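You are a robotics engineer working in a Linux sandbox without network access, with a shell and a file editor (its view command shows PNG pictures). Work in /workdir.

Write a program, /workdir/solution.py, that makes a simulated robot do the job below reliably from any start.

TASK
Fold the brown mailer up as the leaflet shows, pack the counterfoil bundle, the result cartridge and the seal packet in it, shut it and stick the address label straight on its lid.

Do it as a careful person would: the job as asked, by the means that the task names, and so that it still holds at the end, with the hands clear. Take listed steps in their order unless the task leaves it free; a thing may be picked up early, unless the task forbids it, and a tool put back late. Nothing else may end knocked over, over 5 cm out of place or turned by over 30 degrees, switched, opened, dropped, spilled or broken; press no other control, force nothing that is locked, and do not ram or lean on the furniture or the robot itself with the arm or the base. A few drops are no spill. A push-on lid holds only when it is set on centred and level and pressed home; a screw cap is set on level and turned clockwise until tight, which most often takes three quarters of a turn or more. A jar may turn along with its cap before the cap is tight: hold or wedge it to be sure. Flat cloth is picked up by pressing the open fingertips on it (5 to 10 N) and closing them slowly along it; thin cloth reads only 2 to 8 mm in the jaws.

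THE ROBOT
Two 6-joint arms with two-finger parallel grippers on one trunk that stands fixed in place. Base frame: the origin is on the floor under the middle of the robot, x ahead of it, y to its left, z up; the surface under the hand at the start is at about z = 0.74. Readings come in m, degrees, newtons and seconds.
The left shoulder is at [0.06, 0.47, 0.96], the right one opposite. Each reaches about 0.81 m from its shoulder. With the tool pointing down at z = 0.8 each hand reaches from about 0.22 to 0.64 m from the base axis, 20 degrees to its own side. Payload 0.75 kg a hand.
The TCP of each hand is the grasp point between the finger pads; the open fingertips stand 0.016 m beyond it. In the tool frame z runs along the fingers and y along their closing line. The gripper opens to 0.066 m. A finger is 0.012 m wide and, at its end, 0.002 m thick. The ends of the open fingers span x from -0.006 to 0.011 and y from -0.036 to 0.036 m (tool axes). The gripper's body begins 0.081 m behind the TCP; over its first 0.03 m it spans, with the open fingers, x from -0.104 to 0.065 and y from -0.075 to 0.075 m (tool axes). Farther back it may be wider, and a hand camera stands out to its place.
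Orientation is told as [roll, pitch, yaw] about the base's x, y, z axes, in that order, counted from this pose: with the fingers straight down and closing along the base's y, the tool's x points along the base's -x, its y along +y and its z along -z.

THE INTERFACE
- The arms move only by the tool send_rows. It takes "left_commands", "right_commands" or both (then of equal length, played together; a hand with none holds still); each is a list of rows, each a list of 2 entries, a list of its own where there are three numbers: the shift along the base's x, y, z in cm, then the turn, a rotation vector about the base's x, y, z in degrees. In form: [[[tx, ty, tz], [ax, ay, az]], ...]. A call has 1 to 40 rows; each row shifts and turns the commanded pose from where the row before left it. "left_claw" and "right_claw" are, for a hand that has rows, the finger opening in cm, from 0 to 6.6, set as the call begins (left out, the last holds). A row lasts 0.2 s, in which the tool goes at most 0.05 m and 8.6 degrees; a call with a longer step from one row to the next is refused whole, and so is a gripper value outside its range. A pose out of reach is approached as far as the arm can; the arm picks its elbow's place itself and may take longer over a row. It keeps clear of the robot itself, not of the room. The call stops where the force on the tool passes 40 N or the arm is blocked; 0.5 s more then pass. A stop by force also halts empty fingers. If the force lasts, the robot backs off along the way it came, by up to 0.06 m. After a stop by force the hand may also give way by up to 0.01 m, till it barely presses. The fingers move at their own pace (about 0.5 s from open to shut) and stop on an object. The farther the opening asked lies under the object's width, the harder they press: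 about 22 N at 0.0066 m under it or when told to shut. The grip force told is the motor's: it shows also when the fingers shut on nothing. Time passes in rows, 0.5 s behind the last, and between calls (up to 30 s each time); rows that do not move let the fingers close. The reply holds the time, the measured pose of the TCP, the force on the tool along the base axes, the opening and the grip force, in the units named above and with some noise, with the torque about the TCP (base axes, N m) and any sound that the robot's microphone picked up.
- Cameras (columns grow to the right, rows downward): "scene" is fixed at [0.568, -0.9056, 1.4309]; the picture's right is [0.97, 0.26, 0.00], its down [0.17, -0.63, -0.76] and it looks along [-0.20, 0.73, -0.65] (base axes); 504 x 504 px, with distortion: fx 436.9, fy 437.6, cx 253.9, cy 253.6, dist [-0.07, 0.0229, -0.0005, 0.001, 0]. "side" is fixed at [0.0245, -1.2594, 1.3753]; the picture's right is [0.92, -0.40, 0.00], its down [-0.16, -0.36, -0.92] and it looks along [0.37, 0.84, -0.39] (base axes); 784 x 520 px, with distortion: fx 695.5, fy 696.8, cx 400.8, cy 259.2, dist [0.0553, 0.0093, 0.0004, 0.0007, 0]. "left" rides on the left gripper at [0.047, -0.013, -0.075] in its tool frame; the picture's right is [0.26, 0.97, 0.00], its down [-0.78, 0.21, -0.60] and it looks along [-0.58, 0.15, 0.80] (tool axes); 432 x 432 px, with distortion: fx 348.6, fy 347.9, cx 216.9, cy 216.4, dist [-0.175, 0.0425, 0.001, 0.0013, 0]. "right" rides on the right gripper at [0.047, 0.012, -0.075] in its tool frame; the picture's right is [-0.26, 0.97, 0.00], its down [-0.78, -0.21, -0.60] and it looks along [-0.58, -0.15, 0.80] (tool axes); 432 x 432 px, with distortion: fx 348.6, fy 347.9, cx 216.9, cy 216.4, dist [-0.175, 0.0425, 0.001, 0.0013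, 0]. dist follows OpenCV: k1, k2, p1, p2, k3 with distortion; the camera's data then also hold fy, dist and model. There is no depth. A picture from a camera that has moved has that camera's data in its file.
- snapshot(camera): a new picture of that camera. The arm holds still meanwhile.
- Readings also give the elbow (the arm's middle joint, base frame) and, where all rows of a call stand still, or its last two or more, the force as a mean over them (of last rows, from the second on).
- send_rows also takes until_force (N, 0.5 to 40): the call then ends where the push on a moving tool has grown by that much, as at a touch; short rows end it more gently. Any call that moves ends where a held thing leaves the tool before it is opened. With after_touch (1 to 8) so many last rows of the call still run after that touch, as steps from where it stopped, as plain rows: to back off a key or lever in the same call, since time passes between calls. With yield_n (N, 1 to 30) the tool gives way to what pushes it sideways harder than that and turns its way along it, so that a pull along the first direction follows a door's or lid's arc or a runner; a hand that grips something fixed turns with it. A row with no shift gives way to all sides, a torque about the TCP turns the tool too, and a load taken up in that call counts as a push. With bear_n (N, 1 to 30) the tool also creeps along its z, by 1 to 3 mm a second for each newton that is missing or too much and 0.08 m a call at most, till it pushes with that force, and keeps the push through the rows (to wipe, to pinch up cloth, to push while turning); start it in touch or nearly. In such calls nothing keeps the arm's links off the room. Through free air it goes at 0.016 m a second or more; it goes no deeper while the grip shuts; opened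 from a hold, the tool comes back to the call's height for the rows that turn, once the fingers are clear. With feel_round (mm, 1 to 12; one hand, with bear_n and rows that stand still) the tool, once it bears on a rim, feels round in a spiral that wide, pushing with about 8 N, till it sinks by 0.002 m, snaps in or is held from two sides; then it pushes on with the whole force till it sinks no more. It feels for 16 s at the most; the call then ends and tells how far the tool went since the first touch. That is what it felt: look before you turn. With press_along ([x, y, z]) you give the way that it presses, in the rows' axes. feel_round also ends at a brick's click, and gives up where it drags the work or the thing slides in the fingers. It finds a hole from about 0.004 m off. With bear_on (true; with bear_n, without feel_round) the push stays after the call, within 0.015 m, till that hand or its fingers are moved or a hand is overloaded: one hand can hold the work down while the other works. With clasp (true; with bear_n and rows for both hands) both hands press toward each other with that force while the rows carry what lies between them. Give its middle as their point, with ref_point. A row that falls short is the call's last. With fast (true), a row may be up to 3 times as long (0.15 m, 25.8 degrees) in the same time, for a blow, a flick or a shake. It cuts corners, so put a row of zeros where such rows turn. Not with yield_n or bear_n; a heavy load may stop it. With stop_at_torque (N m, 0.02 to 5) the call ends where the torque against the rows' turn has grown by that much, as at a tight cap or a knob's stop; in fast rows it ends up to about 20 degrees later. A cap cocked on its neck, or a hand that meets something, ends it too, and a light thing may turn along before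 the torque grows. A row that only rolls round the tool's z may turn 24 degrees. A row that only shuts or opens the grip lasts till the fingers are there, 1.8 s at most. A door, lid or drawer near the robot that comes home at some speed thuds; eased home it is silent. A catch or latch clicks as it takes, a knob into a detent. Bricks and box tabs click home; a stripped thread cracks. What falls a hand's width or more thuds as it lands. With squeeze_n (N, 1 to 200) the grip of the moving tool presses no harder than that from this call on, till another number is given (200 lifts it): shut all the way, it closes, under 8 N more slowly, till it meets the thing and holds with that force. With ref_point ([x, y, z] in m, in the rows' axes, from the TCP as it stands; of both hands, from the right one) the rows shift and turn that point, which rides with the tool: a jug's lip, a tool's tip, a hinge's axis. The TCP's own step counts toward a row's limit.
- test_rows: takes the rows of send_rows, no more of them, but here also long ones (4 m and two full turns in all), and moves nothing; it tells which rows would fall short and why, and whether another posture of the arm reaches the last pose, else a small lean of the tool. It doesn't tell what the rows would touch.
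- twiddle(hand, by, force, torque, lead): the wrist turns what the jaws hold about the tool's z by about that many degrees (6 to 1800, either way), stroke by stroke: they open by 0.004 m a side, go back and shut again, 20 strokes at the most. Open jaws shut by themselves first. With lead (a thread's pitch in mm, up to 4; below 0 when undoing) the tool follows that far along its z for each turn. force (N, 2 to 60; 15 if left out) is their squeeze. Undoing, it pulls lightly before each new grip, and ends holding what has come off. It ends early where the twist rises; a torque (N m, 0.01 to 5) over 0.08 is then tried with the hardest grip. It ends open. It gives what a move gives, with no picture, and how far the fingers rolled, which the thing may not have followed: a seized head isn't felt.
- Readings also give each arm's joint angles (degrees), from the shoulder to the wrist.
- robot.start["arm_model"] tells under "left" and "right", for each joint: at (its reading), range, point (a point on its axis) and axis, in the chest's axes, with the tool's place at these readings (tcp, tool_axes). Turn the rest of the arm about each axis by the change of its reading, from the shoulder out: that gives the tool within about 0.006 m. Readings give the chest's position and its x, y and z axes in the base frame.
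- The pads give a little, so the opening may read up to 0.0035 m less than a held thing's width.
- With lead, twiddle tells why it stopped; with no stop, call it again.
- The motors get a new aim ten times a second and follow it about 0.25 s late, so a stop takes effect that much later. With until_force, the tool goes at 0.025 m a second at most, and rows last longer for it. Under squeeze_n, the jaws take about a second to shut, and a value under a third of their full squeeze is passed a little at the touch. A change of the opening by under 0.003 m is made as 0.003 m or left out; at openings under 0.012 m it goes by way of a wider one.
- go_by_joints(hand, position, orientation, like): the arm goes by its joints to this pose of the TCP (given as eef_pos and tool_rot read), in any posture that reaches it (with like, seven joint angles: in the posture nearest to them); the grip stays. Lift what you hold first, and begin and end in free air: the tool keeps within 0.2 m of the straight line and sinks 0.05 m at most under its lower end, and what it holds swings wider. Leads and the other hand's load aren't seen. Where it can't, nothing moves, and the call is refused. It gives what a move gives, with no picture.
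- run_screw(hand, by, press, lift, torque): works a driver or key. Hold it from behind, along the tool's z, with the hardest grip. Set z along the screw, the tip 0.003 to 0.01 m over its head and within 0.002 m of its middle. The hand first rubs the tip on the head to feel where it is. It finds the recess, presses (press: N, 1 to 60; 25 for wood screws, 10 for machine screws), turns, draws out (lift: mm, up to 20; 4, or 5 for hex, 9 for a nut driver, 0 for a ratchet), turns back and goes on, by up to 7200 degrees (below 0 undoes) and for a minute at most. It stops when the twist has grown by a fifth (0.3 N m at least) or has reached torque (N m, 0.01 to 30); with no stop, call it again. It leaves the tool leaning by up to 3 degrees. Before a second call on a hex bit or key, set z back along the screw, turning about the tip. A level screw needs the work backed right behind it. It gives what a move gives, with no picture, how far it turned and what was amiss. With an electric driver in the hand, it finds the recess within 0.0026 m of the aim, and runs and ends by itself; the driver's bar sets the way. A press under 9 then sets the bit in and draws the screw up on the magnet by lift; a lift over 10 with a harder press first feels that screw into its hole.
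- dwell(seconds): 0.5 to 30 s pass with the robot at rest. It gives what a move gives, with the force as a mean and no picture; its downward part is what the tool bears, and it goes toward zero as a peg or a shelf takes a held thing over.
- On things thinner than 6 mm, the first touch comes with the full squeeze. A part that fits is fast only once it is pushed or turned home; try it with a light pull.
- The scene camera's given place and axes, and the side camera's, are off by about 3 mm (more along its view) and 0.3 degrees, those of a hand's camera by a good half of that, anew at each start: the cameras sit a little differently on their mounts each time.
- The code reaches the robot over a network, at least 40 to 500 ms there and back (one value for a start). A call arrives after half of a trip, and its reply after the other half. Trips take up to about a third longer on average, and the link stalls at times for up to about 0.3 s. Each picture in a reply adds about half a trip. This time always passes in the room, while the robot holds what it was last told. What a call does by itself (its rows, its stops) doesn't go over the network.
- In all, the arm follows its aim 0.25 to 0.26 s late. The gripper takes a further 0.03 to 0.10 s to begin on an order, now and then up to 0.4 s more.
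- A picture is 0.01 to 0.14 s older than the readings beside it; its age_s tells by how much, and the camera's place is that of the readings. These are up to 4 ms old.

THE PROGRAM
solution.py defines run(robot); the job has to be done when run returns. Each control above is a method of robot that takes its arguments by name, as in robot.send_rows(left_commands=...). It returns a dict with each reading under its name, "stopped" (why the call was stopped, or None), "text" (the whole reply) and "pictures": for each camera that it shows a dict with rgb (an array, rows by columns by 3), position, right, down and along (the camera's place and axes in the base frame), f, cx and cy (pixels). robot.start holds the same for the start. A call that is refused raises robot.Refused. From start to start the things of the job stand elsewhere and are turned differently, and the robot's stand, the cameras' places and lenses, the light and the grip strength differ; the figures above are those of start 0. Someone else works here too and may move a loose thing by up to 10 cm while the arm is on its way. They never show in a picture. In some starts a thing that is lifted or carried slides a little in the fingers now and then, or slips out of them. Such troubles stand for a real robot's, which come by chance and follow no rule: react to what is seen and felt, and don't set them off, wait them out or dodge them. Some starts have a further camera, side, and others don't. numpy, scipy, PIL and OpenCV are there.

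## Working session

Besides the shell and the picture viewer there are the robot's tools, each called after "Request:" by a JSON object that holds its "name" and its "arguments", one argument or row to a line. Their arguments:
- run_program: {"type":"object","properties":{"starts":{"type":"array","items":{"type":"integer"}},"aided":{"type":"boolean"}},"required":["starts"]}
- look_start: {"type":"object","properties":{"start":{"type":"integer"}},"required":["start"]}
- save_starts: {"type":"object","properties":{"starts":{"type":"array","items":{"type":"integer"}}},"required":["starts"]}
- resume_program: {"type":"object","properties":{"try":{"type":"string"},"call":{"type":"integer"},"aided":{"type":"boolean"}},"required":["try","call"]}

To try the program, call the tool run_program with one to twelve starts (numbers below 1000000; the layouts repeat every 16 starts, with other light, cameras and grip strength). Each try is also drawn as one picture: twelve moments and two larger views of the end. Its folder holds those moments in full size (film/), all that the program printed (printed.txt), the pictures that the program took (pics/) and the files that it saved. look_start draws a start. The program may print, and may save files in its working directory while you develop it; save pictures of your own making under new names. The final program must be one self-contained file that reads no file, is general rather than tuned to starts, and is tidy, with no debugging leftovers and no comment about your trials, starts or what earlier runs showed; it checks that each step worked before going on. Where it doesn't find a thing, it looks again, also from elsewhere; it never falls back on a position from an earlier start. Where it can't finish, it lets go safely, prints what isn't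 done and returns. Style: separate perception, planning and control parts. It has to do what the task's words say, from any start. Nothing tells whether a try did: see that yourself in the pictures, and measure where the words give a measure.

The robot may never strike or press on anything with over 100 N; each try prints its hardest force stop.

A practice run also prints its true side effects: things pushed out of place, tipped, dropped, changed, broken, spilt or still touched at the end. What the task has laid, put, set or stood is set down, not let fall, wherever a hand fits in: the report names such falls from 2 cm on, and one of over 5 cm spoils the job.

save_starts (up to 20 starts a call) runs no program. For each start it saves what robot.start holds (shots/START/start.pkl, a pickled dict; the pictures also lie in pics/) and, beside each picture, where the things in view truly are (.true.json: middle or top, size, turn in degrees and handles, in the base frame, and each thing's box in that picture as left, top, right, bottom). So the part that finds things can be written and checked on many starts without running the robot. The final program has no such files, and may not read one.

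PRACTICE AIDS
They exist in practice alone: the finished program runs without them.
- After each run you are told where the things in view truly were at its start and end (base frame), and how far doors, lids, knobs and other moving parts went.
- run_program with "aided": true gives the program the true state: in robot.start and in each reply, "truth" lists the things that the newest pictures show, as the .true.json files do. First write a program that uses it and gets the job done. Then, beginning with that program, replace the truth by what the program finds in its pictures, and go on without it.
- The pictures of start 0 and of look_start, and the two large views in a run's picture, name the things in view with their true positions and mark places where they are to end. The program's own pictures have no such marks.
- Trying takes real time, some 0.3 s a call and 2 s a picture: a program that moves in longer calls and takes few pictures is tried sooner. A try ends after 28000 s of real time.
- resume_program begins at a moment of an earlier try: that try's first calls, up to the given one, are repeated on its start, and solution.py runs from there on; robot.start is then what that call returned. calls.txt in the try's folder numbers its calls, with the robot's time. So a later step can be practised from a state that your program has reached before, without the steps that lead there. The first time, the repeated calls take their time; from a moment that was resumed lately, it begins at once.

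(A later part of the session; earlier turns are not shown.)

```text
truly, at the start (base frame, m): brown mailer middle [0.332, 0.036, 0.741], turned -87.0 degrees; counterfoil bundle middle [0.602, 0.215, 0.748], turned 37.0 degrees; brown mailer inside top [0.336, 0.036, 0.743], turned -87.0 degrees; result cartridge middle [0.462, 0.295, 0.748], turned 29.0 degrees; seal packet middle [0.322, 0.326, 0.748], turned -110.0 degrees; address label middle [0.487, -0.379, 0.815], turned -92.0 degrees; brown mailer left inner wall middle [0.321, 0.228, 0.741], turned to -0.0 degrees (shut 90.0, open 0.0); brown mailer left wall top middle [0.323, 0.193, 0.741], turned to -0.0 degrees (shut 90.0, open 0.0); brown mailer right front ear middle [0.256, -0.076, 0.741], turned to -0.0 degrees (shut 90.0, open 0.0); brown mailer left back ear middle [0.408, 0.148, 0.741], turned to 0.0 degrees (shut 90.0, open 0.0); brown mailer right outer wall middle [0.339, -0.085, 0.741], turned to -0.0 degrees (shut 90.0, open 0.0); brown mailer left lid wing middle [0.492, 0.146, 0.741], turned to 0.0 degrees (shut 90.0, open 0.0); brown mailer right wall top middle [0.341, -0.121, 0.741], turned to -0.0 degrees (shut 90.0, open 0.0); brown mailer right inner wall middle [0.343, -0.155, 0.741], turned to -0.0 degrees (shut 90.0, open 0.0); brown mailer left outer wall middle [0.325, 0.157, 0.741], turned to -0.0 degrees (shut 90.0, open 0.0); brown mailer front wall middle [0.248, 0.031, 0.741], turned to 0.0 degrees (shut 90.0, open 0.0)
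truly, at the end (base frame, m): brown mailer middle [0.383, 0.006, 0.741], turned -89.0 degrees; counterfoil bundle middle [0.386, 0.004, 0.768], turned 1.0 degrees; brown mailer inside top [0.387, 0.006, 0.743], turned -89.0 degrees; result cartridge middle [0.384, 0.032, 0.751], turned 1.0 degrees; seal packet middle [0.386, -0.02, 0.751], turned -179.0 degrees; address label middle [0.388, -0.016, 0.806], turned -89.0 degrees; brown mailer lid middle [0.383, 0.006, 0.804], turned to 91.5 degrees (shut 90.0, open 0.0); brown mailer right wall top middle [0.384, -0.079, 0.806], turned to 93.3 degrees (shut 90.0, open 0.0); brown mailer front wall middle [0.331, 0.005, 0.774], turned to 89.2 degrees (shut 90.0, open 0.0); brown mailer tuck flap middle [0.334, 0.005, 0.773], turned to 88.1 degrees (shut 90.0, open 0.0); brown mailer right lid wing middle [0.386, -0.065, 0.781], turned to 103.2 degrees (shut 90.0, open 0.0); brown mailer left wall top middle [0.381, 0.092, 0.806], turned to 94.0 degrees (shut 90.0, open 0.0); brown mailer right front ear middle [0.355, -0.079, 0.773], turned to 89.4 degrees (shut 90.0, open 0.0); brown mailer right inner wall middle [0.384, -0.075, 0.774], turned to 86.0 degrees (shut 90.0, open 0.0); brown mailer right outer wall middle [0.384, -0.082, 0.774], turned to 89.6 degrees (shut 90.0, open 0.0); brown mailer left lid wing middle [0.383, 0.079, 0.781], turned to 101.1 degrees (shut 90.0, open 0.0)
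truly, parts that move: brown mailer left inner wall turns from 90 (shut) to 0 (open) degrees: -0 at the start, -0 to 111.1 on the way, 85.3 at the end; brown mailer left wall top turns from 90 (shut) to 0 (open) degrees: -0 at the start, -0.2 to 99.3 on the way, 94 at the end; brown mailer right front ear turns from 90 (shut) to 0 (open) degrees: -0 at the start, -27.9 to 172 on the way, 89.4 at the end; brown mailer left back ear turns from 90 (shut) to 0 (open) degrees: 0 at the start, 0 to 172 on the way, 89.5 at the end; brown mailer right outer wall turns from 90 (shut) to 0 (open) degrees: -0 at the start, -0 to 90.4 on the way, 89.6 at the end; brown mailer left lid wing turns from 90 (shut) to 0 (open) degrees: 0 at the start, 0 to 172 on the way, 101.1 at the end; brown mailer right wall top turns from 90 (shut) to 0 (open) degrees: -0 at the start, -0.2 to 98.7 on the way, 93.3 at the end; brown mailer right inner wall turns from 90 (shut) to 0 (open) degrees: -0 at the start, -0 to 110.7 on the way, 86 at the end

start 132: the program ran to its end; ended at 1077 s after 495 calls; force stops 0; side effects: none; picture: runs/094_start132/film.png
truly, at the start (base frame, m): brown mailer middle [0.382, 0.169, 0.741], turned -94.0 degrees; counterfoil bundle middle [0.297, 0.482, 0.748], turned -121.0 degrees; brown mailer inside top [0.385, 0.169, 0.743], turned -94.0 degrees; result cartridge middle [0.515, 0.362, 0.748], turned -143.0 degrees; seal packet middle [0.553, 0.475, 0.748], turned -101.0 degrees; address label middle [0.508, -0.284, 0.815], turned -94.0 degrees; brown mailer right front ear middle [0.292, 0.067, 0.741], turned to -0.0 degrees (shut 90.0, open 0.0); brown mailer right wall top middle [0.37, 0.012, 0.741], turned to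 -0.0 degrees (shut 90.0, open 0.0); brown mailer right outer wall middle [0.373, 0.048, 0.741], turned to -0.0 degrees (shut 90.0, open 0.0); brown mailer right inner wall middle [0.368, -0.022, 0.741], turned to -0.0 degrees (shut 90.0, open 0.0); brown mailer front wall middle [0.298, 0.175, 0.741], turned to 0.0 degrees (shut 90.0, open 0.0); brown mailer left inner wall middle [0.395, 0.36, 0.741], turned to -0.0 degrees (shut 90.0, open 0.0); brown mailer right back ear middle [0.456, 0.056, 0.741], turned to 0.0 degrees (shut 90.0, open 0.0); brown mailer left wall top middle [0.393, 0.325, 0.741], turned to -0.0 degrees (shut 90.0, open 0.0); brown mailer left outer wall middle [0.39, 0.29, 0.741], turned to -0.0 degrees (shut 90.0, open 0.0); brown mailer left front ear middle [0.307, 0.282, 0.741], turned to -0.0 degrees (shut 90.0, open 0.0)
truly, at the end (base frame, m): brown mailer middle [0.383, 0.002, 0.741], turned -89.0 degrees; counterfoil bundle middle [0.389, 0.002, 0.768], turned 1.0 degrees; brown mailer inside top [0.387, 0.002, 0.743], turned -89.0 degrees; result cartridge middle [0.388, 0.034, 0.751], turned 175.0 degrees; seal packet middle [0.388, -0.023, 0.751], turned -179.0 degrees; address label middle [0.385, -0.019, 0.806], turned -91.0 degrees; brown mailer lid middle [0.383, 0.002, 0.804], turned to 91.5 degrees (shut 90.0, open 0.0); brown mailer right wall top middle [0.384, -0.083, 0.806], turned to 93.2 degrees (shut 90.0, open 0.0); brown mailer front wall middle [0.331, 0.001, 0.774], turned to 89.2 degrees (shut 90.0, open 0.0); brown mailer tuck flap middle [0.334, 0.002, 0.773], turned to 88.1 degrees (shut 90.0, open 0.0); brown mailer left wall top middle [0.382, 0.087, 0.806], turned to 92.0 degrees (shut 90.0, open 0.0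); brown mailer right lid wing middle [0.385, -0.07, 0.781], turned to 103.2 degrees (shut 90.0, open 0.0); brown mailer right front ear middle [0.355, -0.083, 0.773], turned to 89.4 degrees (shut 90.0, open 0.0); brown mailer right inner wall middle [0.384, -0.079, 0.774], turned to 86.2 degrees (shut 90.0, open 0.0); brown mailer left lid wing middle [0.384, 0.075, 0.781], turned to 100.5 degrees (shut 90.0, open 0.0); brown mailer right outer wall middle [0.384, -0.087, 0.774], turned to 89.6 degrees (shut 90.0, open 0.0)
truly, parts that move: brown mailer right front ear turns from 90 (shut) to 0 (open) degrees: -0 at the start, -30.6 to 172 on the way, 89.4 at the end; brown mailer right wall top turns from 90 (shut) to 0 (open) degrees: -0 at the start, -0.2 to 98.5 on the way, 93.2 at the end; brown mailer right outer wall turns from 90 (shut) to 0 (open) degrees: -0 at the start, -0 to 90.4 on the way, 89.6 at the end; brown mailer right inner wall turns from 90 (shut) to 0 (open) degrees: -0 at the start, -0 to 111.2 on the way, 86.2 at the end; brown mailer front wall turns from 90 (shut) to 0 (open) degrees: 0 at the start, 0 to 147.7 on the way, 89.2 at the end; brown mailer left inner wall turns from 90 (shut) to 0 (open) degrees: -0 at the start, -0 to 110.8 on the way, 87.4 at the end; brown mailer right back ear turns from 90 (shut) to 0 (open) degrees: 0 at the start, 0 to 172 on the way, 89.5 at the end; brown mailer left wall top turns from 90 (shut) to 0 (open) degrees: -0 at the start, -0.2 to 99.4 on the way, 92 at the end
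```

```bash
cd /workdir; ls; W=170 ./st 094_start124 shut | tail -80; tail -20 $(ls -d */094_start124 094_start124 2>/dev/null | head -1)/log.txt
```

```text
__pycache__
build
dev
ed
lg
mk.sh
mockall
pics
res
runs
shots
solution.py
src
st
start0
tmp
== shut at call 424
427  SEE ag0.83 err 1.2,0.9,-0.9 llw~100 rlw~101
431  SEE ag0.82 err 0.9,1.6,-0.8 
433 bear_on_wal |L -92,-2,57 e-6,-3,-15 F-1,0,2 w56 | box=-4,388,0
435  SEE ag0.82 err 1.9,1.4,-1.0 
437 tuck_in |R 10,43,152 e2,-1,-2 F6,-4,9 w52 | l=8 tf=115
438 tuck_in |R 10,19,149 e2,-1,-3 F-6,7,2 w36 | l=10 tf=110 box=-4,400,3 cb=-3,6,28,-89,2 rc=-33,2,11,-91,0 sp=25,2,11,-91,0
439 tuck_in |R 10,-4,138 e4,2,0 F-5,5,4 w36 | l=26 tf=105
440 tuck_in |R 8,-21,116 e2,-1,-3 F-5,4,1 w36 | l=46
441 tuck_in |R 7,-30,99 e2,-4,-4 F-5,1,1 w37 | l=60 tf=98
442 tuck_in |R 6,-38,83 e2,-5,-9 F0,-1,4 w39 | l=72 tf=83 box=-3,403,3
443 tuck_in |R 7,-43,72 e4,-1,-8 F-1,1,2 w47 | l=78 tf=74 box=-3,405,3 cb=-4,4,28,-89,2
444 tuck_in |R 7,-44,71 e4,-2,-9 F-2,0,3 w58 | l=76 tf=72
445 tuck_in |R 4,-67,136 e2,-1,-4 F0,1,-4 w58 | l=42 tf=62
449  SEE ag0.85 err 0.9,1.3,-0.3 bw~91 l~42
452  SEE ag0.81 err 1.3,1.4,-0.4 
456  SEE ag0.81 err 1.1,1.5,-0.4 
457 drag_grippe |L -53,-57,78 e-5,1,-4 F-7,-4,2 w26 |R 58,-56,77 e5,2,-5 F6,-3,1 w26 | llw=105 rlw=107 box=-4,412,3 rc=-33,0,11,-91,0 sp=25,0,11,-91,0
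458 drag_grippe |L -49,-64,53 e-2,-1,-1 F-4,-3,7 w26 |R 53,-64,52 e0,0,-2 F2,-1,3 w26 | box=-5,417,3
459 drag_grippe |L -49,-51,52 e-2,1,-2 F-2,-2,6 w2 |R 52,-52,52 e0,1,-2 F3,-1,5 w2 | rlw=105 box=-4,406,3 rc=-34,3,11,-91,0 sp=25,2,11,-90,0
460 drag_grippe |L -49,-52,53 e-1,1,-1 F5,4,-1 w2 |R 53,-52,53 e1,1,-1 F-5,4,-5 w2 | box=-2,374,0
461 drag_grippe |L -47,-63,52 e-1,0,-2 F3,3,-2 w26 |R 54,-63,52 e-1,-2,-2 F-4,3,-3 w26 | box=-3,383,-1 rc=-35,1,11,-89,0
462 drag_grippe |L -99,-100,81 e-3,0,-4 F3,4,-4 w26 |R 105,-101,82 e1,0,-3 F-4,3,-3 w26 | llw=100 rlw=103 box=-4,381,0
466  SEE ag0.84 err 1.6,1.0,-0.3 bw~89 l~40
467 bear_on_wal |L -85,-1,77 e-3,-1,-3 F-2,-4,2 w56 | l=40
468 bear_on_wal |L -90,-1,64 e-6,0,-8 F-3,-2,5 w56 | box=-2,381,0 sp=23,2,11,-89,0
470  SEE ag0.88 err 1.8,1.4,-0.5 l~39
472 tuck_in |R 8,-37,95 e2,-5,-10 F-1,-1,4 w52 | liw=87 l=64 tf=78 box=0,399,1 cb=-6,3,28,-88,2 rc=-37,1,11,-90,0
473 tuck_in |R 8,-41,89 e4,-2,-9 F0,0,4 w41 | l=69 tf=74 box=0,401,2 sp=24,0,11,-90,0
474 tuck_in |R 8,-42,83 e3,-4,-9 F0,0,4 w41 | l=73
475 tuck_in |R 9,-45,72 e5,-1,-8 F-1,1,4 w46 | l=78 tf=68
476 tuck_in |R 8,-46,71 e4,-1,-9 F-1,0,3 w59 |
477 tuck_in |R 5,-70,137 e2,0,-3 F0,0,-4 w58 | l=44 tf=62
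481  SEE ag0.86 err 1.7,1.0,0.3 bw~91 l~44
484  SEE ag0.82 err 1.4,1.0,0.2 
488  SEE ag0.83 err 1.5,1.6,0.2 
489 drag_grippe |L -56,-55,77 e-8,3,-5 F-8,-4,1 w26 |R 58,-55,76 e7,4,-6 F8,-4,0 w26 | llw=104 rlw=105 box=0,410,2 rc=-37,-1,11,-89,0
490 drag_grippe |L -51,-63,53 e-2,-1,-1 F-4,-4,7 w26 |R 53,-64,52 e1,-1,-2 F3,-4,5 w26 | box=0,414,2 cb=-5,1,28,-88,2
491 drag_grippe |L -50,-51,53 e-2,1,-1 F-5,-2,5 w2 |R 53,-53,53 e1,1,-1 F3,-1,6 w2 | rlw=103 box=0,404,2
492 drag_grippe |L -50,-51,53 e-1,1,-1 F6,5,-2 w2 |R 53,-52,53 e1,2,-1 F-5,4,-3 w2 | box=-2,374,1 cb=-5,3,28,-89,2 rc=-37,1,12,-90,0 sp=24,2,11,-90,0
493 drag_grippe |L -50,-64,53 e-2,-2,-1 F2,1,-1 w26 |R 53,-62,53 e1,2,-1 F0,0,0 w26 | box=-3,384,1 cb=-4,1,28,-88,2 rc=-36,-2,11,-89,0
494 drag_grippe |L -103,-98,81 e-3,1,-4 F4,3,-4 w26 |R 101,-105,82 e1,1,-3 F-4,4,-4 w26 | llw=100 sp=25,0,11,-91,0
498  SEE ag0.88 err 1.2,0.1,-0.8 bw~88 l~42
499 bear_on_wal |L -85,-2,78 e-2,-1,-2 F-2,-3,2 w56 | l=42
502  SEE ag0.87 err 1.2,1.0,-0.8 bw~89 l~40
504 tuck_in |R 7,-25,94 e1,-10,-9 F0,-4,5 w52 | l=61 tf=98
505 tuck_in |R 5,-31,89 e-1,-8,-8 F0,-2,7 w42 | fw=91 l=67 tf=94 box=-3,386,3
506 tuck_in |R 2,-36,82 e-2,-12,-11 F-1,0,0 w40 | l=74 tf=84 box=-2,389,4
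   !! ['stopped in row 2 (right hand): the held thing left the tool; the commanded pose is now the measured one']
507 tuck_in |L -87,-7,71 e-3,-2,-1 F2,4,7 w56 |R 2,-37,84 e-1,-9,-9 F0,-2,-4 w40 | box=-2,392,5 cb=-4,-1,28,-88,2 rc=-36,-4,11,-89,0
508 tuck_in |R 3,-39,71 e2,-4,-8 F-1,-1,3 w46 | l=79 tf=79 rc=-37,-2,11,-90,0
509 tuck_in |R 3,-39,71 e2,-4,-9 F-1,0,3 w58 | l=76
510 tuck_in |R 1,-60,136 e2,-1,-4 F-2,1,-4 w58 | l=46 tf=62
514  SEE ag0.86 err 1.7,1.3,-0.6 fw~90 bw~91 l~45
EXC Failure('"tuck in" did not work in 3 tries') [('f', 2466), ('shut', 2351), ('insist', 1352)]
495 rise |L -103,-98,121 e-3,1,-4 F1,0,-4 w26 |R 101,-105,122 e1,1,-3 F-1,0,-4 w26 | tf=59
496 locate |L -262,-24,127 e-4,0,-3 F1,0,-3 w66 |R 265,-43,128 e2,0,-3 F0,-1,-4 w66 | 
498  SEE ag0.88 err 1.2,0.1,-0.8 bw~88 l~42
499 bear_on_wal |L -85,-2,78 e-2,-1,-2 F-2,-3,2 w56 | l=42
500 bear_on_wal |L -85,1,71 e-2,2,-1 F-4,-3,15 w56 | 
501 locate |R 263,-27,126 e2,0,-4 F0,-5,0 w66 | 
502  SEE ag0.87 err 1.2,1.0,-0.8 bw~89 l~40
503 tuck_in |R 7,-23,182 e1,-1,-4 F6,-4,-1 w52 | 
504 tuck_in |R 7,-25,94 e1,-10,-9 F0,-4,5 w52 | l=61 tf=98 LID=151
505 tuck_in |R 5,-31,89 e-1,-8,-8 F0,-2,7 w42 | fw=91 l=67 tf=94 LID=157 box=-3,386,3
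506 tuck_in |R 2,-36,82 e-2,-12,-11 F-1,0,0 w40 | l=74 tf=84 LID=164 box=-2,389,4
   !! ['stopped in row 2 (right hand): the held thing left the tool; the commanded pose is now the measured one']
507 tuck_in |L -87,-7,71 e-3,-2,-1 F2,4,7 w56 |R 2,-37,84 e-1,-9,-9 F0,-2,-4 w40 | box=-2,392,5 cb=-4,-1,28,-88,2 rc=-36,-4,11,-89,0
508 tuck_in |R 3,-39,71 e2,-4,-8 F-1,-1,3 w46 | l=79 tf=79 LID=170 rc=-37,-2,11,-90,0
509 tuck_in |R 3,-39,71 e2,-4,-9 F-1,0,3 w58 | l=76 LID=167
510 tuck_in |R 1,-60,136 e2,-1,-4 F-2,1,-4 w58 | l=46 tf=62 LID=136
511 tuck_in |L -166,3,110 e0,0,-2 F2,3,-4 w56 | 
512 locate |L -264,-10,129 e-1,-1,-1 F2,1,-3 w66 |R 256,-52,127 e0,0,-4 F0,-4,0 w66 | 
514  SEE ag0.86 err 1.7,1.3,-0.6 fw~90 bw~91 l~45
EXC Failure('"tuck in" did not work in 3 tries') [('f', 2466), ('shut', 2351), ('insist', 1352)]
```

```bash
cd /workdir; cat st; cat res; wc -l src/*.py
```

```text
#!/bin/bash
# st RUN from-stage [to-stage] : changed lines of these stages
awk "/== $2/,/== ${3:-zzz}/" /workdir/runs/$1*/log.txt | grep -v -e '| $' -e ' rise ' -e ' locate ' | sed -E 's/ top=([0-9.]+) d=([0-9.]+) w=.*/ t\1 d\2/; s/ LID=[0-9]+//' | cut -c1-${W:-140}
#!/bin/bash
# res RUN STAGE [x-file] : build a solution that resumes RUN at STAGE
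cd /workdir; ./build ${3:-x4}; echo "run=practice(JOB,STAGES,'$1','$2')" >> solution.py; grep "== $2 at" runs/$1*/log.txt
   142 src/0_head.py
   126 src/1_model.py
   267 src/2_see.py
   104 src/3_track.py
   154 src/3b_things.py
    80 src/4_plan.py
   175 src/4b_bench.py
   246 src/5_control.py
   706 src/6_job.py
   138 src/7_pack.py
   143 src/8_label.py
   103 src/9_run.py
  2384 total
```

```bash
cd /workdir; cat src/0_head.py src/1_model.py src/4_plan.py
```

```text
"""Fold the brown mailer, pack the three things, shut it and stick the address label on its lid.

Lengths are in mm, angles in degrees and forces in N. Places are given in the bench frame: x to
the robot's right, y ahead of it, z up from the bench top. The mailer's own frame has its origin
under the middle of its base, x toward its right side and y toward its lid.
"""
import re
from collections import namedtuple
from contextlib import suppress
from copy import copy
from itertools import product

import cv2
import numpy as np
from scipy.ndimage import (distance_transform_edt, gaussian_filter, gaussian_filter1d,
                           gaussian_gradient_magnitude, map_coordinates, maximum_filter)
from scipy.spatial.transform import Rotation


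class Failure(Exception):
    """A step could not be done."""


# --------------------------------------------------------------------------------------------
# Geometry
# --------------------------------------------------------------------------------------------

X, Y, Z = np.eye(3)
ZERO = np.zeros(3)


def vec(*parts):
    return np.array(parts, float)


def norm(v):
    return np.linalg.norm(v, axis=-1)


def unit(v):
    v = np.asarray(v, float)
    return v / np.maximum(norm(v), 1e-12)[..., None]


def cos_sin(angle):
    return vec(np.cos(np.radians(angle)), np.sin(np.radians(angle)))


def angle_of(x, y):
    return np.degrees(np.arctan2(y, x))


def wrapped(angle, period=360):
    return (angle + period / 2) % period - period / 2


def turn(vector):
    """Rotation matrix of a rotation vector."""
    return cv2.Rodrigues(np.radians(np.asarray(vector, float)))[0]


def turn_vector(matrix):
    return np.degrees(Rotation.from_matrix(matrix).as_rotvec())


class Pose:
    """A frame: its origin p and its axes, the columns of R."""

    def __init__(self, p, R=np.eye(3)):
        self.p, self.R = np.asarray(p, float), R

    @classmethod
    def flat(cls, x, y, yaw, z=0):
        return cls((x, y, z), turn(yaw * Z))

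    @property
    def yaw(self):
        return angle_of(*self.R[:2, 0])

    def __mul__(self, inner):
        return Pose(self.p + self.R @ inner.p, self.R @ inner.R)

    def inverse(self):
        return Pose(-self.p @ self.R, self.R.T)

    def outer(self, points):
        return np.asarray(points, float) @ self.R.T + self.p

    def inner(self, points):
        return (np.asarray(points, float) - self.p) @ self.R

    def nudged(self, change):
        """This frame shifted along and turned about its own axes."""
        return self * Pose(change[:3], turn(change[3:]))

    def change_to(self, other):
        between = self.inverse() * other
        return np.r_[between.p, turn_vector(between.R)]


def at_height(points, z):
    points = np.asarray(points, float)
    return np.concatenate([points, np.full(points.shape[:-1] + (1,), float(z))], -1)


def mirrored(half):
    return half + [(-x, y) for x, y in half[::-1]]


def rectangle(left, right, near, far):
    return vec((right, far), (right, near), (left, near), (left, far))


def along_edges(corners, spacing, closed=True):
    """Points spread along a polyline, and the line's direction at each."""
    corners = np.asarray(corners, float)
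    ends = np.roll(corners, -1, 0) if closed else corners[1:]
    points, ways = [], []
    for a, b in zip(corners, ends):
        count = int(norm(b - a) / spacing)
        if count >= 2:
            points += [a + (b - a) * (k + .5) / count for k in range(count)]
            ways += [unit(b - a)] * count
    return np.array(points), np.array(ways)


def robust_fit(misfit, start, tolerance, restraint=1e-9):
    """Gauss-Newton steps in which misfits beyond a tolerance count less, and a restraint draws
    the values to zero. Gives the best values, their misfits and the Jacobian."""
    values = np.array(start, float)
    for _ in range(2):
        off = misfit(values)
        slopes = np.array([misfit(values + d) - off for d in 1e-3 * np.eye(len(values))]).T / 1e-3
        step = np.zeros(len(values))
        for power in (.5, .5, .5, .5, .5, .5, .75, .75, 1, 1, 1, 1):
            weighted = slopes.T / (1 + ((off + slopes @ step) / tolerance)**2)**power
            step = -np.linalg.solve(weighted @ slopes + restraint * np.eye(len(values)),
                                    weighted @ off + restraint * values)
        values = values + step
    return values, misfit(values), slopes


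# --------------------------------------------------------------------------------------------
# Models: the arms and the mailer
# --------------------------------------------------------------------------------------------

SIDE = {'left': -1, 'right': 1}
OTHER = {'left': 'right', 'right': 'left'}
ROBOT = Pose.flat(0, 0, 90, -740)           # the robot's base frame
UPPER_ARM, UPPER_CRANK = np.hypot(59.55, 300), angle_of(300, 59.55)
FOREARM, WRIST_TO_TCP, FULL_STRETCH = 300, 199.7, 596
TIPS = Pose((4, 0, 16))                     # midway between the fingertips, seen from the TCP
FULL_OPENING = 66
HAND_BLOCKS = vec(((-19, -75, -111), (16, 75, -78)), ((38, -25, -103), (63, 25, -79)),
                  ((-114, -25, -154), (21, 25, -108)), ((-39, -35, -246), (31, 35, -151)))
PLATFORM = at_height(np.mgrid[-600:601:15, 88:179:15].reshape(2, -1).T, 80)     # the arms' table


def shoulder(hand):
    return vec(470 * SIDE[hand], 60, 220)


def stretch(hand, tips):
    """The way from the shoulder to the wrist, with the fingertips at a pose."""
    return tips.outer(-TIPS.p - WRIST_TO_TCP * Z) - shoulder(hand)


def arm_chain(hand, q):
    """The TCP's pose for six joint angles, with a point on each joint's axis and that axis."""
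    s = SIDE[hand]
    links = ((ZERO, s * Z, q[0] + 90 * s), (ZERO, Y, q[1]), (vec(59.55, 0, 300), Y, q[2] - 90),
             (FOREARM * X, s * X, q[3]), (ZERO, Y, q[4]), (ZERO, s * X, q[5]))
    frame, points, axes = Pose(shoulder(hand)), [], []
    for offset, axis, angle in links:
        frame = frame * Pose(offset, turn(axis * angle))
        points.append(frame.p)
        axes.append(frame.R @ axis)
    return frame * Pose(WRIST_TO_TCP * X, turn(90 * Y)), np.array(points), np.array(axes)


def tcp_pose(hand, q):
    return arm_chain(hand, q)[0]


def joint_angles(hand, tcp):
    """The elbow-up joint angles that put the TCP at a pose, or None where it is too far."""
    s = SIDE[hand]
    wrist = tcp.outer(-WRIST_TO_TCP * Z) - shoulder(hand)
    far = norm(wrist)
    if far > UPPER_ARM + FOREARM:
        return None
    waist = angle_of(*wrist[:2])
    rise = np.degrees(np.arccos((UPPER_ARM**2 + far**2 - FOREARM**2) / (2 * UPPER_ARM * far)))
    bend = np.degrees(np.arccos((UPPER_ARM**2 + FOREARM**2 - far**2) / (2 * UPPER_ARM * FOREARM)))
    lift = angle_of(wrist[2], norm(wrist[:2])) - rise - UPPER_CRANK
    elbow = 180 - bend + UPPER_CRANK
    M = (turn(waist * Z) @ turn((lift + elbow - 90) * Y)).T @ tcp.R @ turn(-90 * Y)
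    return vec(s * wrapped(waist - 90), lift, elbow, s * angle_of(-M[2, 0], M[1, 0]),
               np.degrees(np.arccos(np.clip(M[0, 0], -1, 1))), s * angle_of(M[0, 2], M[0, 1]))


CARD = 3
BLANK = mirrored([
    (55, 277), (64, 274.5), (70.5, 268), (73, 259), (73, 217), (77, 216), (78, 209.5), (133, 190),
    (133, 162), (126, 150), (117, 139), (105, 129.5), (92, 123), (80, 120), (85, 114), (106, 114),
    (133, 98), (133, 58), (129, 54), (133, 51.5), (155, 51.5), (156, 48), (223.5, 46),
    (223.5, -46), (156, -48), (155, -51.5), (133, -51.5), (129, -54), (133, -58), (133, -98),
    (106, -114), (85, -114), (85, -116.5), (11, -116.5), (8, -109), (3, -106)])
Panel = namedtuple('Panel', 'parent hinge out outline')  # as it lies in the flat blank


def list_panels():
    def across(parent, y, half):
        return Panel(parent, y * Y, np.sign(y) * Y, mirrored(half))

    panels = {
        'base': across(None, 0, [(88, 51.5), (88, -51.5)]),
        'front wall': across('base', -51.5, [(85, -51.5), (85, -116.5), (11, -116.5), (6, -107)]),
        'back wall': across('base', 51.5, [(85, 116.5), (85, 51.5)]),
        'lid': across('back wall', 116.5, [(77, 216.3), (77, 116.5)]),
        'tuck flap': across('lid', 216.3, BLANK[:4] + [(73, 216.3)])}
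    for side, s in SIDE.items():
        for name, parent, outline in (
                ('front ear', 'front wall',
                 [(85, -54), (129, -54), (133, -58), (133, -98), (106, -114), (85, -114)]),
                ('back ear', 'back wall',
                 [(85, 114), (106, 114), (133, 98), (133, 58), (129, 54), (85, 54)]),
                ('lid wing', 'lid', [(77, 209.8), *BLANK[7:13], (77, 119.5)]),
                ('outer wall', 'base', [(88, 51.5), (153, 51.5), (153, -51.5), (88, -51.5)]),
                ('wall top', f'{side} outer wall', [(153, 48), (160, 48), (160, -48), (153, -48)]),
                ('inner wall', f'{side} wall top',
                 [(160, 48), (223.5, 46), (223.5, -46), (160, -48)])):
            panels[f'{side} {name}'] = Panel(parent, s * outline[0][0] * X, s * X,
                                             [(s * x, y) for x, y in outline[::s]])
    return panels


PANELS = list_panels()


def side_panels(side):
    return [f'{side} outer wall', f'{side} wall top', f'{side} inner wall']


def panel_poses(angles, place=Pose(ZERO)):
    """For each panel, the pose that takes it from the flat blank to where these folds put it."""
    poses = {None: place * Pose(CARD / 2 * Z)}
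    for name, (parent, hinge, out, _) in PANELS.items():
        fold = turn(vec(out[1], -out[0], 0) * angles.get(name, 0))
        poses[name] = poses[parent] * Pose(hinge - fold @ hinge, fold)
    return poses


Thing = namedtuple('Thing', 'name size tint least_light')   # its looks against the bench top's
CARTRIDGE = Thing('result cartridge', (44, 68, 17), (-.25, .52), .1)
PACKET = Thing('seal packet', (36, 75, 16), (-.42, -.2), .1)
BUNDLE = Thing('counterfoil bundle', (45, 85, 16), (.1, .17), .3)
THINGS = (CARTRIDGE, PACKET, BUNDLE)

LABEL = rectangle(-27.5, 27.5, -37.5, 37.5)     # its near end stands out over the feeder's edge
FEEDER, FEEDER_HEIGHT = rectangle(-60, 60, -14, 104), 75


def footprint(thing, margin=0):
    x, y = vec(*thing.size[:2]) / 2 + margin
    return at_height(rectangle(-x, x, -y, y), 0)


# --------------------------------------------------------------------------------------------
# Planning: hand orientations and fingertip paths
# --------------------------------------------------------------------------------------------

FINGERS_DOWN = np.array([[0, -1, 0], [-1, 0, 0], [0, 0, -1.]])


class Aim(Pose):
    """Where the fingertips are to be, and the force with which they push there."""

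    def __init__(self, p, R, push=ZERO):
        super().__init__(p, R)
        self.push = np.asarray(push, float)

    def within(self, frame):
        return Aim(frame.outer(self.p), frame.R @ self.R, frame.R @ self.push)

    def shifted(self, shift, push=ZERO):
        return Aim(self.p + shift, self.R, push)


def hand_axes(hand, tilt=0, lean=0, spin=0):
    """Fingers down and closing along x, the camera on the near side. Then the camera is spun
    outward and round, and the hand's body tilted to its own side and leaned ahead."""
    s = SIDE[hand]
    return turn(-lean * X) @ turn(s * tilt * Y) @ turn(s * spin * Z) @ FINGERS_DOWN


def finger_at(point, axes, side, opening, push=ZERO):
    """The aim that puts one fingertip, the one toward side, at a point."""
    across = axes[:, 1] * np.sign(axes[:, 1] @ side)
    return Aim(point - across * opening / 2, axes, push)


def in_reach(hand, aims, frame=Pose(ZERO), spare=0):
    """The first of these aims, given in a frame, that the arm reaches with some length to spare."""
    return min(aims,
               key=lambda aim: max(FULL_STRETCH - spare, norm(stretch(hand, aim.within(frame)))))


def eased(hand, aim):
    """An aim with the hand's body tilted a little toward the shoulder, if the arm is too short."""
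    axis = unit(np.cross(aim.R[:, 2], stretch(hand, aim)))
    return in_reach(hand, (Aim(aim.p, turn(angle * axis) @ aim.R, aim.push) for angle in range(13)))


def looking_at(hand, point, axes, distance):
    """The aim from which the hand's camera has a point in the middle of its picture."""
    s = SIDE[hand]
    return Aim(point - axes @ (distance * unit((-.58, -.15 * s, .8)) + (43, 12 * s, -91)), axes)


def label_pinch(back, z, pitch, yaw):
    """The right hand's aim, in the label's frame, so far behind and over its pinch on the label."""
    pinch = Pose.flat(0, -28 - abs(yaw) / 20, yaw)
    return Aim((0, -back, z), hand_axes('right', 0, pitch - 90, 90)).within(pinch)


def peeling_path(label, pitch, yaw):
    """Four aims up to the pinch on a label's free end, then those that lift it off."""
    way_in = ((25, 110), (38, 40), (20 + abs(yaw) / 5, 1), (0, 0))
    way_out = ((1, 6), (5, 16), (12, 32), (22, 55), (25, 110))
    return ([label_pinch(back, z, pitch, yaw).within(label) for back, z in way_in]
            + [label_pinch(0, z, pitch, yaw).shifted(-back * Y).within(label)
               for back, z in way_out])


def side_wall_point(outer, knee, along=63.5):
    """Place (x, z) on the outside of the right inner wall, for the outer wall's angle and the
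    sum of the two folds between the walls."""
    return (vec(88, 1.5) + 65 * cos_sin(outer) + 7 * cos_sin(outer + knee / 2)
            + along * cos_sin(outer + knee) + 1.5 * cos_sin(outer + knee - 90))


def ear_point(hand, wall, out, up):
    """A point on an upright ear of the back wall: so far out from that wall, and so far up it."""
    c, n = cos_sin(wall)
    return vec(85 * SIDE[hand], 51.5 + up * c - out * n, 1.5 + up * n + out * c)
```

```bash
cd /workdir; sed -n 1,360p src/6_job.py
```

```text
# --------------------------------------------------------------------------------------------
# Control: the steps of the job
# --------------------------------------------------------------------------------------------

WORK_PLACE = Pose.flat(0, 395, 0)
BACK_HINGE = Pose((0, 51.5, 1.5))
GENTLE_GRIP = 12
OVER_WALL = 96      # the fingertips' height when they take a thing into the box
LID_DOWN = 68
CURLING = (     # the fold between a side's walls, the finger's place on the inner one, tilt, slack
    (55, 28, 30, 4), (70, 33, 30, 3), (90, 40, 30, 2), (105, 45, 26, 1),
    (120, 47, 21, 0), (135, 47, 16, 0), (147, 46, 11, 0), (158, 45, 7, 0))
SEATING = (     # the squeeze on a rolled side, and the push down on it
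    (3, 4), (5, 7), (7, 10), (9, 14), (11, 19), (13, 24), (15, 29), (10, 29), (6, 29))
SURVEY_LOOKS = (((0, 12, 0), 330, 20, 400), ((0, 5, 35), 260, 150, 400), ((10, 10, 0), 90, 30, 400))
SEARCH_SPOTS = vec(*((s * x, y) for x, y in ((300, 400), (230, 540), (430, 540), (330, 290),
                                             (480, 370), (130, 470))
                     for s in SIDE.values()))
CALIBRATION_LOOKS = (((0, 0, 0), 120, 60, 270), ((40, 8, 0), 80, 0, 280),
                     ((15, 28, 0), 110, 0, 250), ((-10, 0, 90), 90, -20, 250),
                     ((10, -15, 180), 120, 60, 260))


class Worker:
    """Moves and looks, in the mailer's frame."""

    def __init__(self, robot):
        self.rig = Rig(robot)
        self.place, self.angles, self.locked = WORK_PLACE, dict.fromkeys(PANELS, 0), set()
        self.things, self.label, self.plan = dict.fromkeys(THINGS), None, None

    def move(self, paths, opening=None, **options):
        self.rig.move({hand: [aim.within(self.place) for aim in np.ravel(path)]
                       for hand, path in paths.items()}, opening, **options)

    def go(self, hand, path, opening=None, **options):
        self.move({hand: path}, opening, **options)

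    def both(self, path_of, opening=None, **options):
        self.move({hand: path_of(hand) for hand in SIDE}, opening, **options)

    def travel(self, hand, path, opening=None):
        """Moves through free air, in the bench frame; by the joints where no straight way leads."""
        arm = self.rig.arms[hand]
        for goal in path:
            straight = (arm.trouble([arm.aim, goal]) < np.inf
                        and abs(arm.reach(goal) - arm.aim_q)[3] < 100)
            self.rig.move({hand: goal if straight else arm.way_by_joints(goal)}, opening,
                          rest=int(goal is path[-1]))

    def insist(self, step, *arguments, tries=3):
        for _ in range(tries):
            try:
                if step(*arguments):
                    return
            except Stopped:
                self.withdraw()
        raise Failure(f'"{step.__name__.replace("_", " ")}" did not work in {tries} tries')

    def withdraw(self, hands=tuple(SIDE)):
        """Lets go and lifts the hands clear, as far as they are free to move."""
        for hand in hands:
            opening = min(FULL_OPENING, self.rig.arms[hand].opening + 14)
            with suppress(Failure):
                self.go(hand, self.aim(hand).shifted(ZERO), opening, squeeze_n=200)
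        for hand in hands:
            aim = self.aim(hand)
            with suppress(Failure):
                if aim.p[2] < 135:
                    self.go(hand, aim.shifted(-(90 if aim.R[2, 2] > -.4 else 20) * aim.R[:, 2]),
                            step=15)
        for hand in 2 * hands:
            with suppress(Failure):
                self.go(hand, self.above(hand), step=15)
                self.rig.anchor(hand)
                self.stand_by(hand)

    @property
    def nearer_hand(self):
        return 'right' if self.place.p[0] > -10 else 'left'

    @property
    def lid_angle(self):
        """How far the lid has come down from upright."""
        return self.angles['back wall'] + self.angles['lid'] - 90

    def obstacles(self):
        """For each hand, the points to keep clear of while the other hand stands by."""
        feeder = self.label.outer(at_height(np.vstack([rim_of(FEEDER), LABEL]), 0))
        return {hand: np.vstack([PLATFORM, feeder, mailer_rims(self.angles, self.place),
                                 WAITING_ROOM + self.place.outer(self.lookout(other).p)])
                for hand, other in OTHER.items()}

    def aim(self, hand):
        return self.rig.arms[hand].aim.within(self.place.inverse())

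    def tips(self, hand):
        return self.place.inner(self.rig.arms[hand].tips.p)

    def lag(self, hand):
        """How far the fingertips are from their aim."""
        return self.tips(hand) - self.aim(hand).p

    def finger(self, hand, side):
        """Where one fingertip is, the one toward side."""
        across = self.aim(hand).R[:, 1]
        return self.tips(hand) + across * np.sign(across @ side) * self.rig.arms[hand].opening / 2

    def above(self, hand, height=125):
        arm = self.rig.arms[hand]
        return arm.lifted(arm.aim, height).within(self.place.inverse())

    def rise(self):
        self.both(lambda hand: [self.aim(hand).shifted(2 * Z), self.above(hand)])

    def way_off(self, hand, shift=110 * Z):
        return [self.aim(hand).shifted(part) for part in (2 * Z, 12 * Z, shift)]

    def look_round(self, looks):
        views = []
        for angles, x, y, distance in looks:
            self.both(lambda hand: looking_at(hand, vec(SIDE[hand] * x, y, 0),
                                              hand_axes(hand, *angles), distance),
                      FULL_OPENING, rest=1)
            views += [self.rig.view(hand) for hand in SIDE]
        return views

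    def lookout(self, hand, spin=90):
        if self.angles['back wall'] > 30:
            look = looking_at(hand, vec(75 * SIDE[hand], 10, 60), hand_axes(hand, 28, 0, spin), 300)
            return look.within(Pose.flat(0, 0, np.clip(self.place.yaw, -15, 15) - self.place.yaw))
        look = looking_at(hand, vec(125 * SIDE[hand], 40, 0), hand_axes(hand, 8, 0, spin), 290)
        inward = np.clip(self.place.p[0], -60, 60) - self.place.p[0]
        return look.shifted(inward * X).within(Pose(ZERO, self.place.R.T))

    def stand_by(self, hand):
        if norm(self.aim(hand).change_to(self.lookout(hand))) > 25:
            self.travel(hand,
                        [aim.within(self.place) for aim in (self.above(hand), self.lookout(hand))])

    def aside(self, hand):
        return Aim((170 * SIDE[hand], -30, 130), hand_axes(hand, 10, -3, 170))

    def locate(self, hands=tuple(SIDE), unsure=()):
        """Sees where the mailer is and how it is folded, with hands that are clear of it."""
        doubts = {name: 3
                  for name in PANELS if abs(self.angles[name]) > 2 and name not in self.locked}
        doubts.update(dict.fromkeys(unsure, 25))
        views = []
        for spin, shift in ((90, ZERO), (50, 70 * Z), (130, 70 * Z)):
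            self.move({hand: self.lookout(hand, spin).shifted(shift) for hand in hands},
                      FULL_OPENING, rest=1)
            for hand in hands:
                if norm(self.lag(hand)) > 6:
                    self.rig.anchor(hand)
            views += [self.rig.view(hand) for hand in hands]
            fit = MailerFit(views, self.place, self.angles, doubts)
            if fit.near().agreement > .62 or fit.far().agreement > .62:
                self.place, self.angles = fit.place, fit.angles
                return fit
        raise Failure('the mailer is lost from sight')


class Folder(Worker):
    """Folds the flat blank into an open box."""

    def drag_pressed(self, goal, spots):
        """Drags the flat blank or the shut box under the fingertips of both hands."""
        paths = {hand: best_drag(arm, spots, self.place, goal)
                 for hand, arm in self.rig.arms.items()}
        self.rig.move({hand: path[:2] for hand, path in paths.items()}, 12)
        self.rig.move({hand: path[2] for hand, path in paths.items()}, step=4)
        self.rig.move({hand: path[3:] for hand, path in paths.items()}, step=8, twist=4)

    def drag_gripped(self, goal):
        """Drags the open box by its front wall."""
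        def astride(hand, z=54):
            return Aim((50 * SIDE[hand], -51.5, z), hand_axes(hand, 45, 0, 90))

        def before(hand):
            return astride(hand, 85).shifted(vec(50 * SIDE[hand], -40, 0))

        self.both(lambda hand: [before(hand), astride(hand, 82)], 26)
        self.both(astride, step=8)
        self.rig.grip(SIDE, 0)
        self.both(lambda hand: astride(hand).within(self.place.inverse() * goal), step=6, twist=2)
        self.place = goal
        self.rig.grip(SIDE, 26)
        self.both(lambda hand: [astride(hand, 85), before(hand)], step=15)

    def slide_mailer(self, goal, tolerance):
        """Whether the mailer is seen at a goal; if not, it is dragged toward it."""
        self.rise()
        self.locate()
        off = goal.inverse() * self.place
        if norm(off.p) < tolerance and abs(off.yaw) < tolerance / 3:
            return True
        if self.locked and self.lid_angle < LID_DOWN:
            self.drag_gripped(goal)
        else:
            self.drag_pressed(goal, ON_LID if self.locked else ON_BLANK)
        return False

    def slide_to(self, goal, tolerance=7):
        self.insist(self.slide_mailer, goal, tolerance, tries=7)

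    def keep_in_place(self):
        """Lets go and looks at the mailer; slides it back if it has strayed."""
        self.slide_to(self.plan.work_place, 30)

    def layers(self, hand):
        """How many thicknesses of card the shut fingers hold."""
        return int((self.rig.arms[hand].opening + 2) / CARD)

    def hold_base(self, hand, x, y, opening=50, tilt=15):
        """Pins the base to the bench with one hand, the other standing by."""
        spot = Aim((x * SIDE[hand], y, 5), hand_axes(hand, tilt, 0, -90))
        self.go(hand, [spot.shifted(115 * Z), spot.shifted(7 * Z)], opening)
        self.go(hand, spot.shifted(ZERO, -13 * Z), step=3)

    def lift_edge(self, hand, hinge, out, axes, length, force, angle):
        """Raises the free edge of a flat flap by pushing on it, so that a gap stays under it.
        False if the finger finds no bench beside that edge."""
        def at(x, z, push=ZERO):
            return finger_at(hinge + x * out + z * Z, axes, out, FULL_OPENING, push)

        holder = self.aim(OTHER[hand])
        braced = holder.shifted(ZERO, holder.push + (force - 12) * (out - .5 * Z))
        self.go(hand, [at(length + 8, 100), at(length + 8, 12)], FULL_OPENING)
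        for depth in (2, 4, 6):
            self.go(hand, at(length + 5, -2, -3 * Z), step=4)
            if self.lag(hand)[2] < -1.5:
                return False
            floor = self.lag(hand)[2] - depth
            self.move({hand: at(length - 2, floor, -force * out - 3 * Z), OTHER[hand]: braced},
                      step=3)
            if self.rig.arms[hand].force[2] > 3:
                break
        floor, slack = floor + self.lag(hand)[2], self.lag(hand) @ out - 2
        path, lift = [], np.interp(force, (12, 23), (1.5, 7))
        for a in (0, 1.5, 3, *np.linspace(5, angle, 12)):
            c, n = cos_sin(a)
            push = -force * (c * out + n * Z) + min(a / 15, 1) * lift * (c * Z - n * out)
            path.append(at(length * c + slack, floor + length * n, push))
        self.go(hand, path, step=5)
        self.move({hand: at(length + 10, floor + length * cos_sin(angle)[1] + 8),
                   OTHER[hand]: holder})
        return True

    def raise_front(self):
        """Bends the front wall far over and keeps it so, till its crease has set upright."""
        hand = 'left' if self.plan.front_place.p[0] > -30 else 'right'
        hinge = vec(45 * SIDE[hand], -51.5, 0)

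        def at(x, z, push=ZERO, part=0, opening=FULL_OPENING):
            axes = hand_axes(hand, 12 * part, -17 - 20 * part, 90)
            return finger_at(hinge - x * Y + z * Z, axes, -Y, opening, push)

        def under(a, force, opening=36):
            c, n = cos_sin(a)
            x, z = 65 * cos_sin(a) + 1.5 * cos_sin(a - 90) - 8 * cos_sin(max(a, 65))
            return at(x, max(0, z + 1.5), 3 * (c * Y - n * Z) + force * (c * Z + n * Y),
                      np.interp(a, (40, 130), (0, 1)), opening)

        def wall():
            _, y, z = self.finger(hand, -Y) - hinge
            return angle_of(-y, z - 1.5) + 1.5

        self.slide_to(self.plan.front_place, 12)
        self.hold_base(OTHER[hand], 20, 58, 60, 20)
        for _ in range(8):
            self.locate([hand], ['front wall'])
            if self.angles['front wall'] > 7:
                break
            if not self.lift_edge(hand, hinge, -Y, hand_axes(hand, 0, -16, 90), 65, 23, 30):
                self.plan.front_place *= Pose(15 * Y)
                raise Stopped('the front wall reaches over the edge of the bench')
        else:
            return False
        self.go(hand, [at(90, 100), at(76, 20), at(74, 1)], FULL_OPENING)
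        self.go(hand, [under(a, a / 11, FULL_OPENING)
                       for a in (7, 14, 21, 28, *range(35, 86, 10))], step=6)
        self.go(hand, under(85, 8), 36, step=8)
        self.go(hand, [under(a, a / 11) for a in range(95, 136, 10)], step=6)
        for force in np.arange(14.5, 21, .7):
            if wall() < 145:
                self.go(hand, under(wall(), force), rest=2)
        self.rig.wait(30)
        self.go(hand, [under(a, max(0, a - 90) / 4) for a in range(135, 60, -10)], step=10)
        self.rise()
        self.angles['front wall'] = 88
        self.locate(unsure=['front wall', 'left front ear', 'right front ear'])
        return self.angles['front wall'] > 86

    def square_front(self, hand):
        """Rocks the front wall between open fingers, till it is left just short of upright."""
        def astride(y):
            return Aim((50 * SIDE[hand], y - 51.5, 55), hand_axes(hand, 16, 0, 90))

        back = -19
        for _ in range(4):
            if 85.8 < self.angles['front wall'] < 89.3:
                return
            start = astride(-62 * cos_sin(self.angles['front wall'])[0])
            self.go(hand, [start.shifted(60 * Z), start.shifted(20 * Z)], 40)
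            self.go(hand, [start, *map(astride, (18, 26, 26, -10, -15, back, back, -8))], step=8)
            self.go(hand, self.above(hand), step=15)
            self.angles['front wall'] = 88
            self.locate([hand])
            back += np.clip(87.7 - self.angles['front wall'], -3, 3)

    def fold_front_ear(self, hand):
        """Sweeps an ear of the upright front wall round and squeezes it onto the wall."""
        s = SIDE[hand]

        def near(x, y, opening):
            return finger_at(vec(s * (85 + x), y - 51.5, 16), hand_axes(hand, 10, -10, 90),
                             -Y, opening)

        def far(x, y, opening=FULL_OPENING):
            return finger_at(vec(s * (85 + x), y - 51.5, 28), hand_axes(hand, 16, 0, 90),
                             Y, opening)

        self.keep_in_place()
        self.hold_base(OTHER[hand], 30, 45)
        self.go(hand, [near(44, -38, 60).shifted(90 * Z), near(44, -38, 60)], 60)
        self.go(hand, [near(44, 0, 60), near(40, 18, 60)], step=8)
        self.go(hand, [near(30, 32, 20), near(15, 40, 20)], 20, step=8)
        self.go(hand, [near(64, 30, 20), far(62, 5, 20)], step=15)
        self.go(hand, far(42, 5), FULL_OPENING)
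        self.go(hand, [far(35, 16), far(22, 25), far(7, 30), far(-5, 34)], step=8)
        self.go(hand, far(-16, 29, 36), 36, step=8)
        self.go(hand, far(-24, 19, 23), 23, step=8)
        self.go(hand, far(-28, 7, 9), 0, rest=3)
        caught = self.layers(hand) >= 2
        self.go(hand, far(-28, 46), FULL_OPENING)
        self.go(hand, [far(-33, 56), far(-35, 56).shifted(45 * Z)], step=10)
        self.go(hand, self.above(hand))
        self.angles.update({'front wall': 84, f'{hand} front ear': 90})
        self.locate([hand])
        self.square_front(hand)
        return caught

    def bend_ear(self, hand, hinge):
        """Gets a finger under a lifted ear and bends it right over, so that it stays upright."""
        out, axes = SIDE[hand] * X, hand_axes(hand, 25)

        def at(x, z, push=ZERO):
            return finger_at(hinge + x * out + z * Z, axes, out, FULL_OPENING, push)

        def under(a, force=0):
            depth = np.interp(a, (10, 90), (7, 12))
            x, z = 48 * cos_sin(a) + 1.5 * cos_sin(a - 90) - depth * cos_sin(max(a, 65))
            return at(x, max(0, z + 1.5), -force * max(cos_sin(a)[0], 0) * out)

        self.go(hand, [at(58, 12), at(56, -1, -Z)]
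                + [under(a, 3) for a in (7, 18, 28, 40, 55, 70, 85)], step=6)
        self.go(hand, [under(a) for a in np.linspace(97, 176, 8)], step=12)
        self.go(hand, [under(a) for a in np.linspace(161, 65, 6)], step=20)
        self.go(hand, self.way_off(hand, 10 * out + 50 * Z))
```

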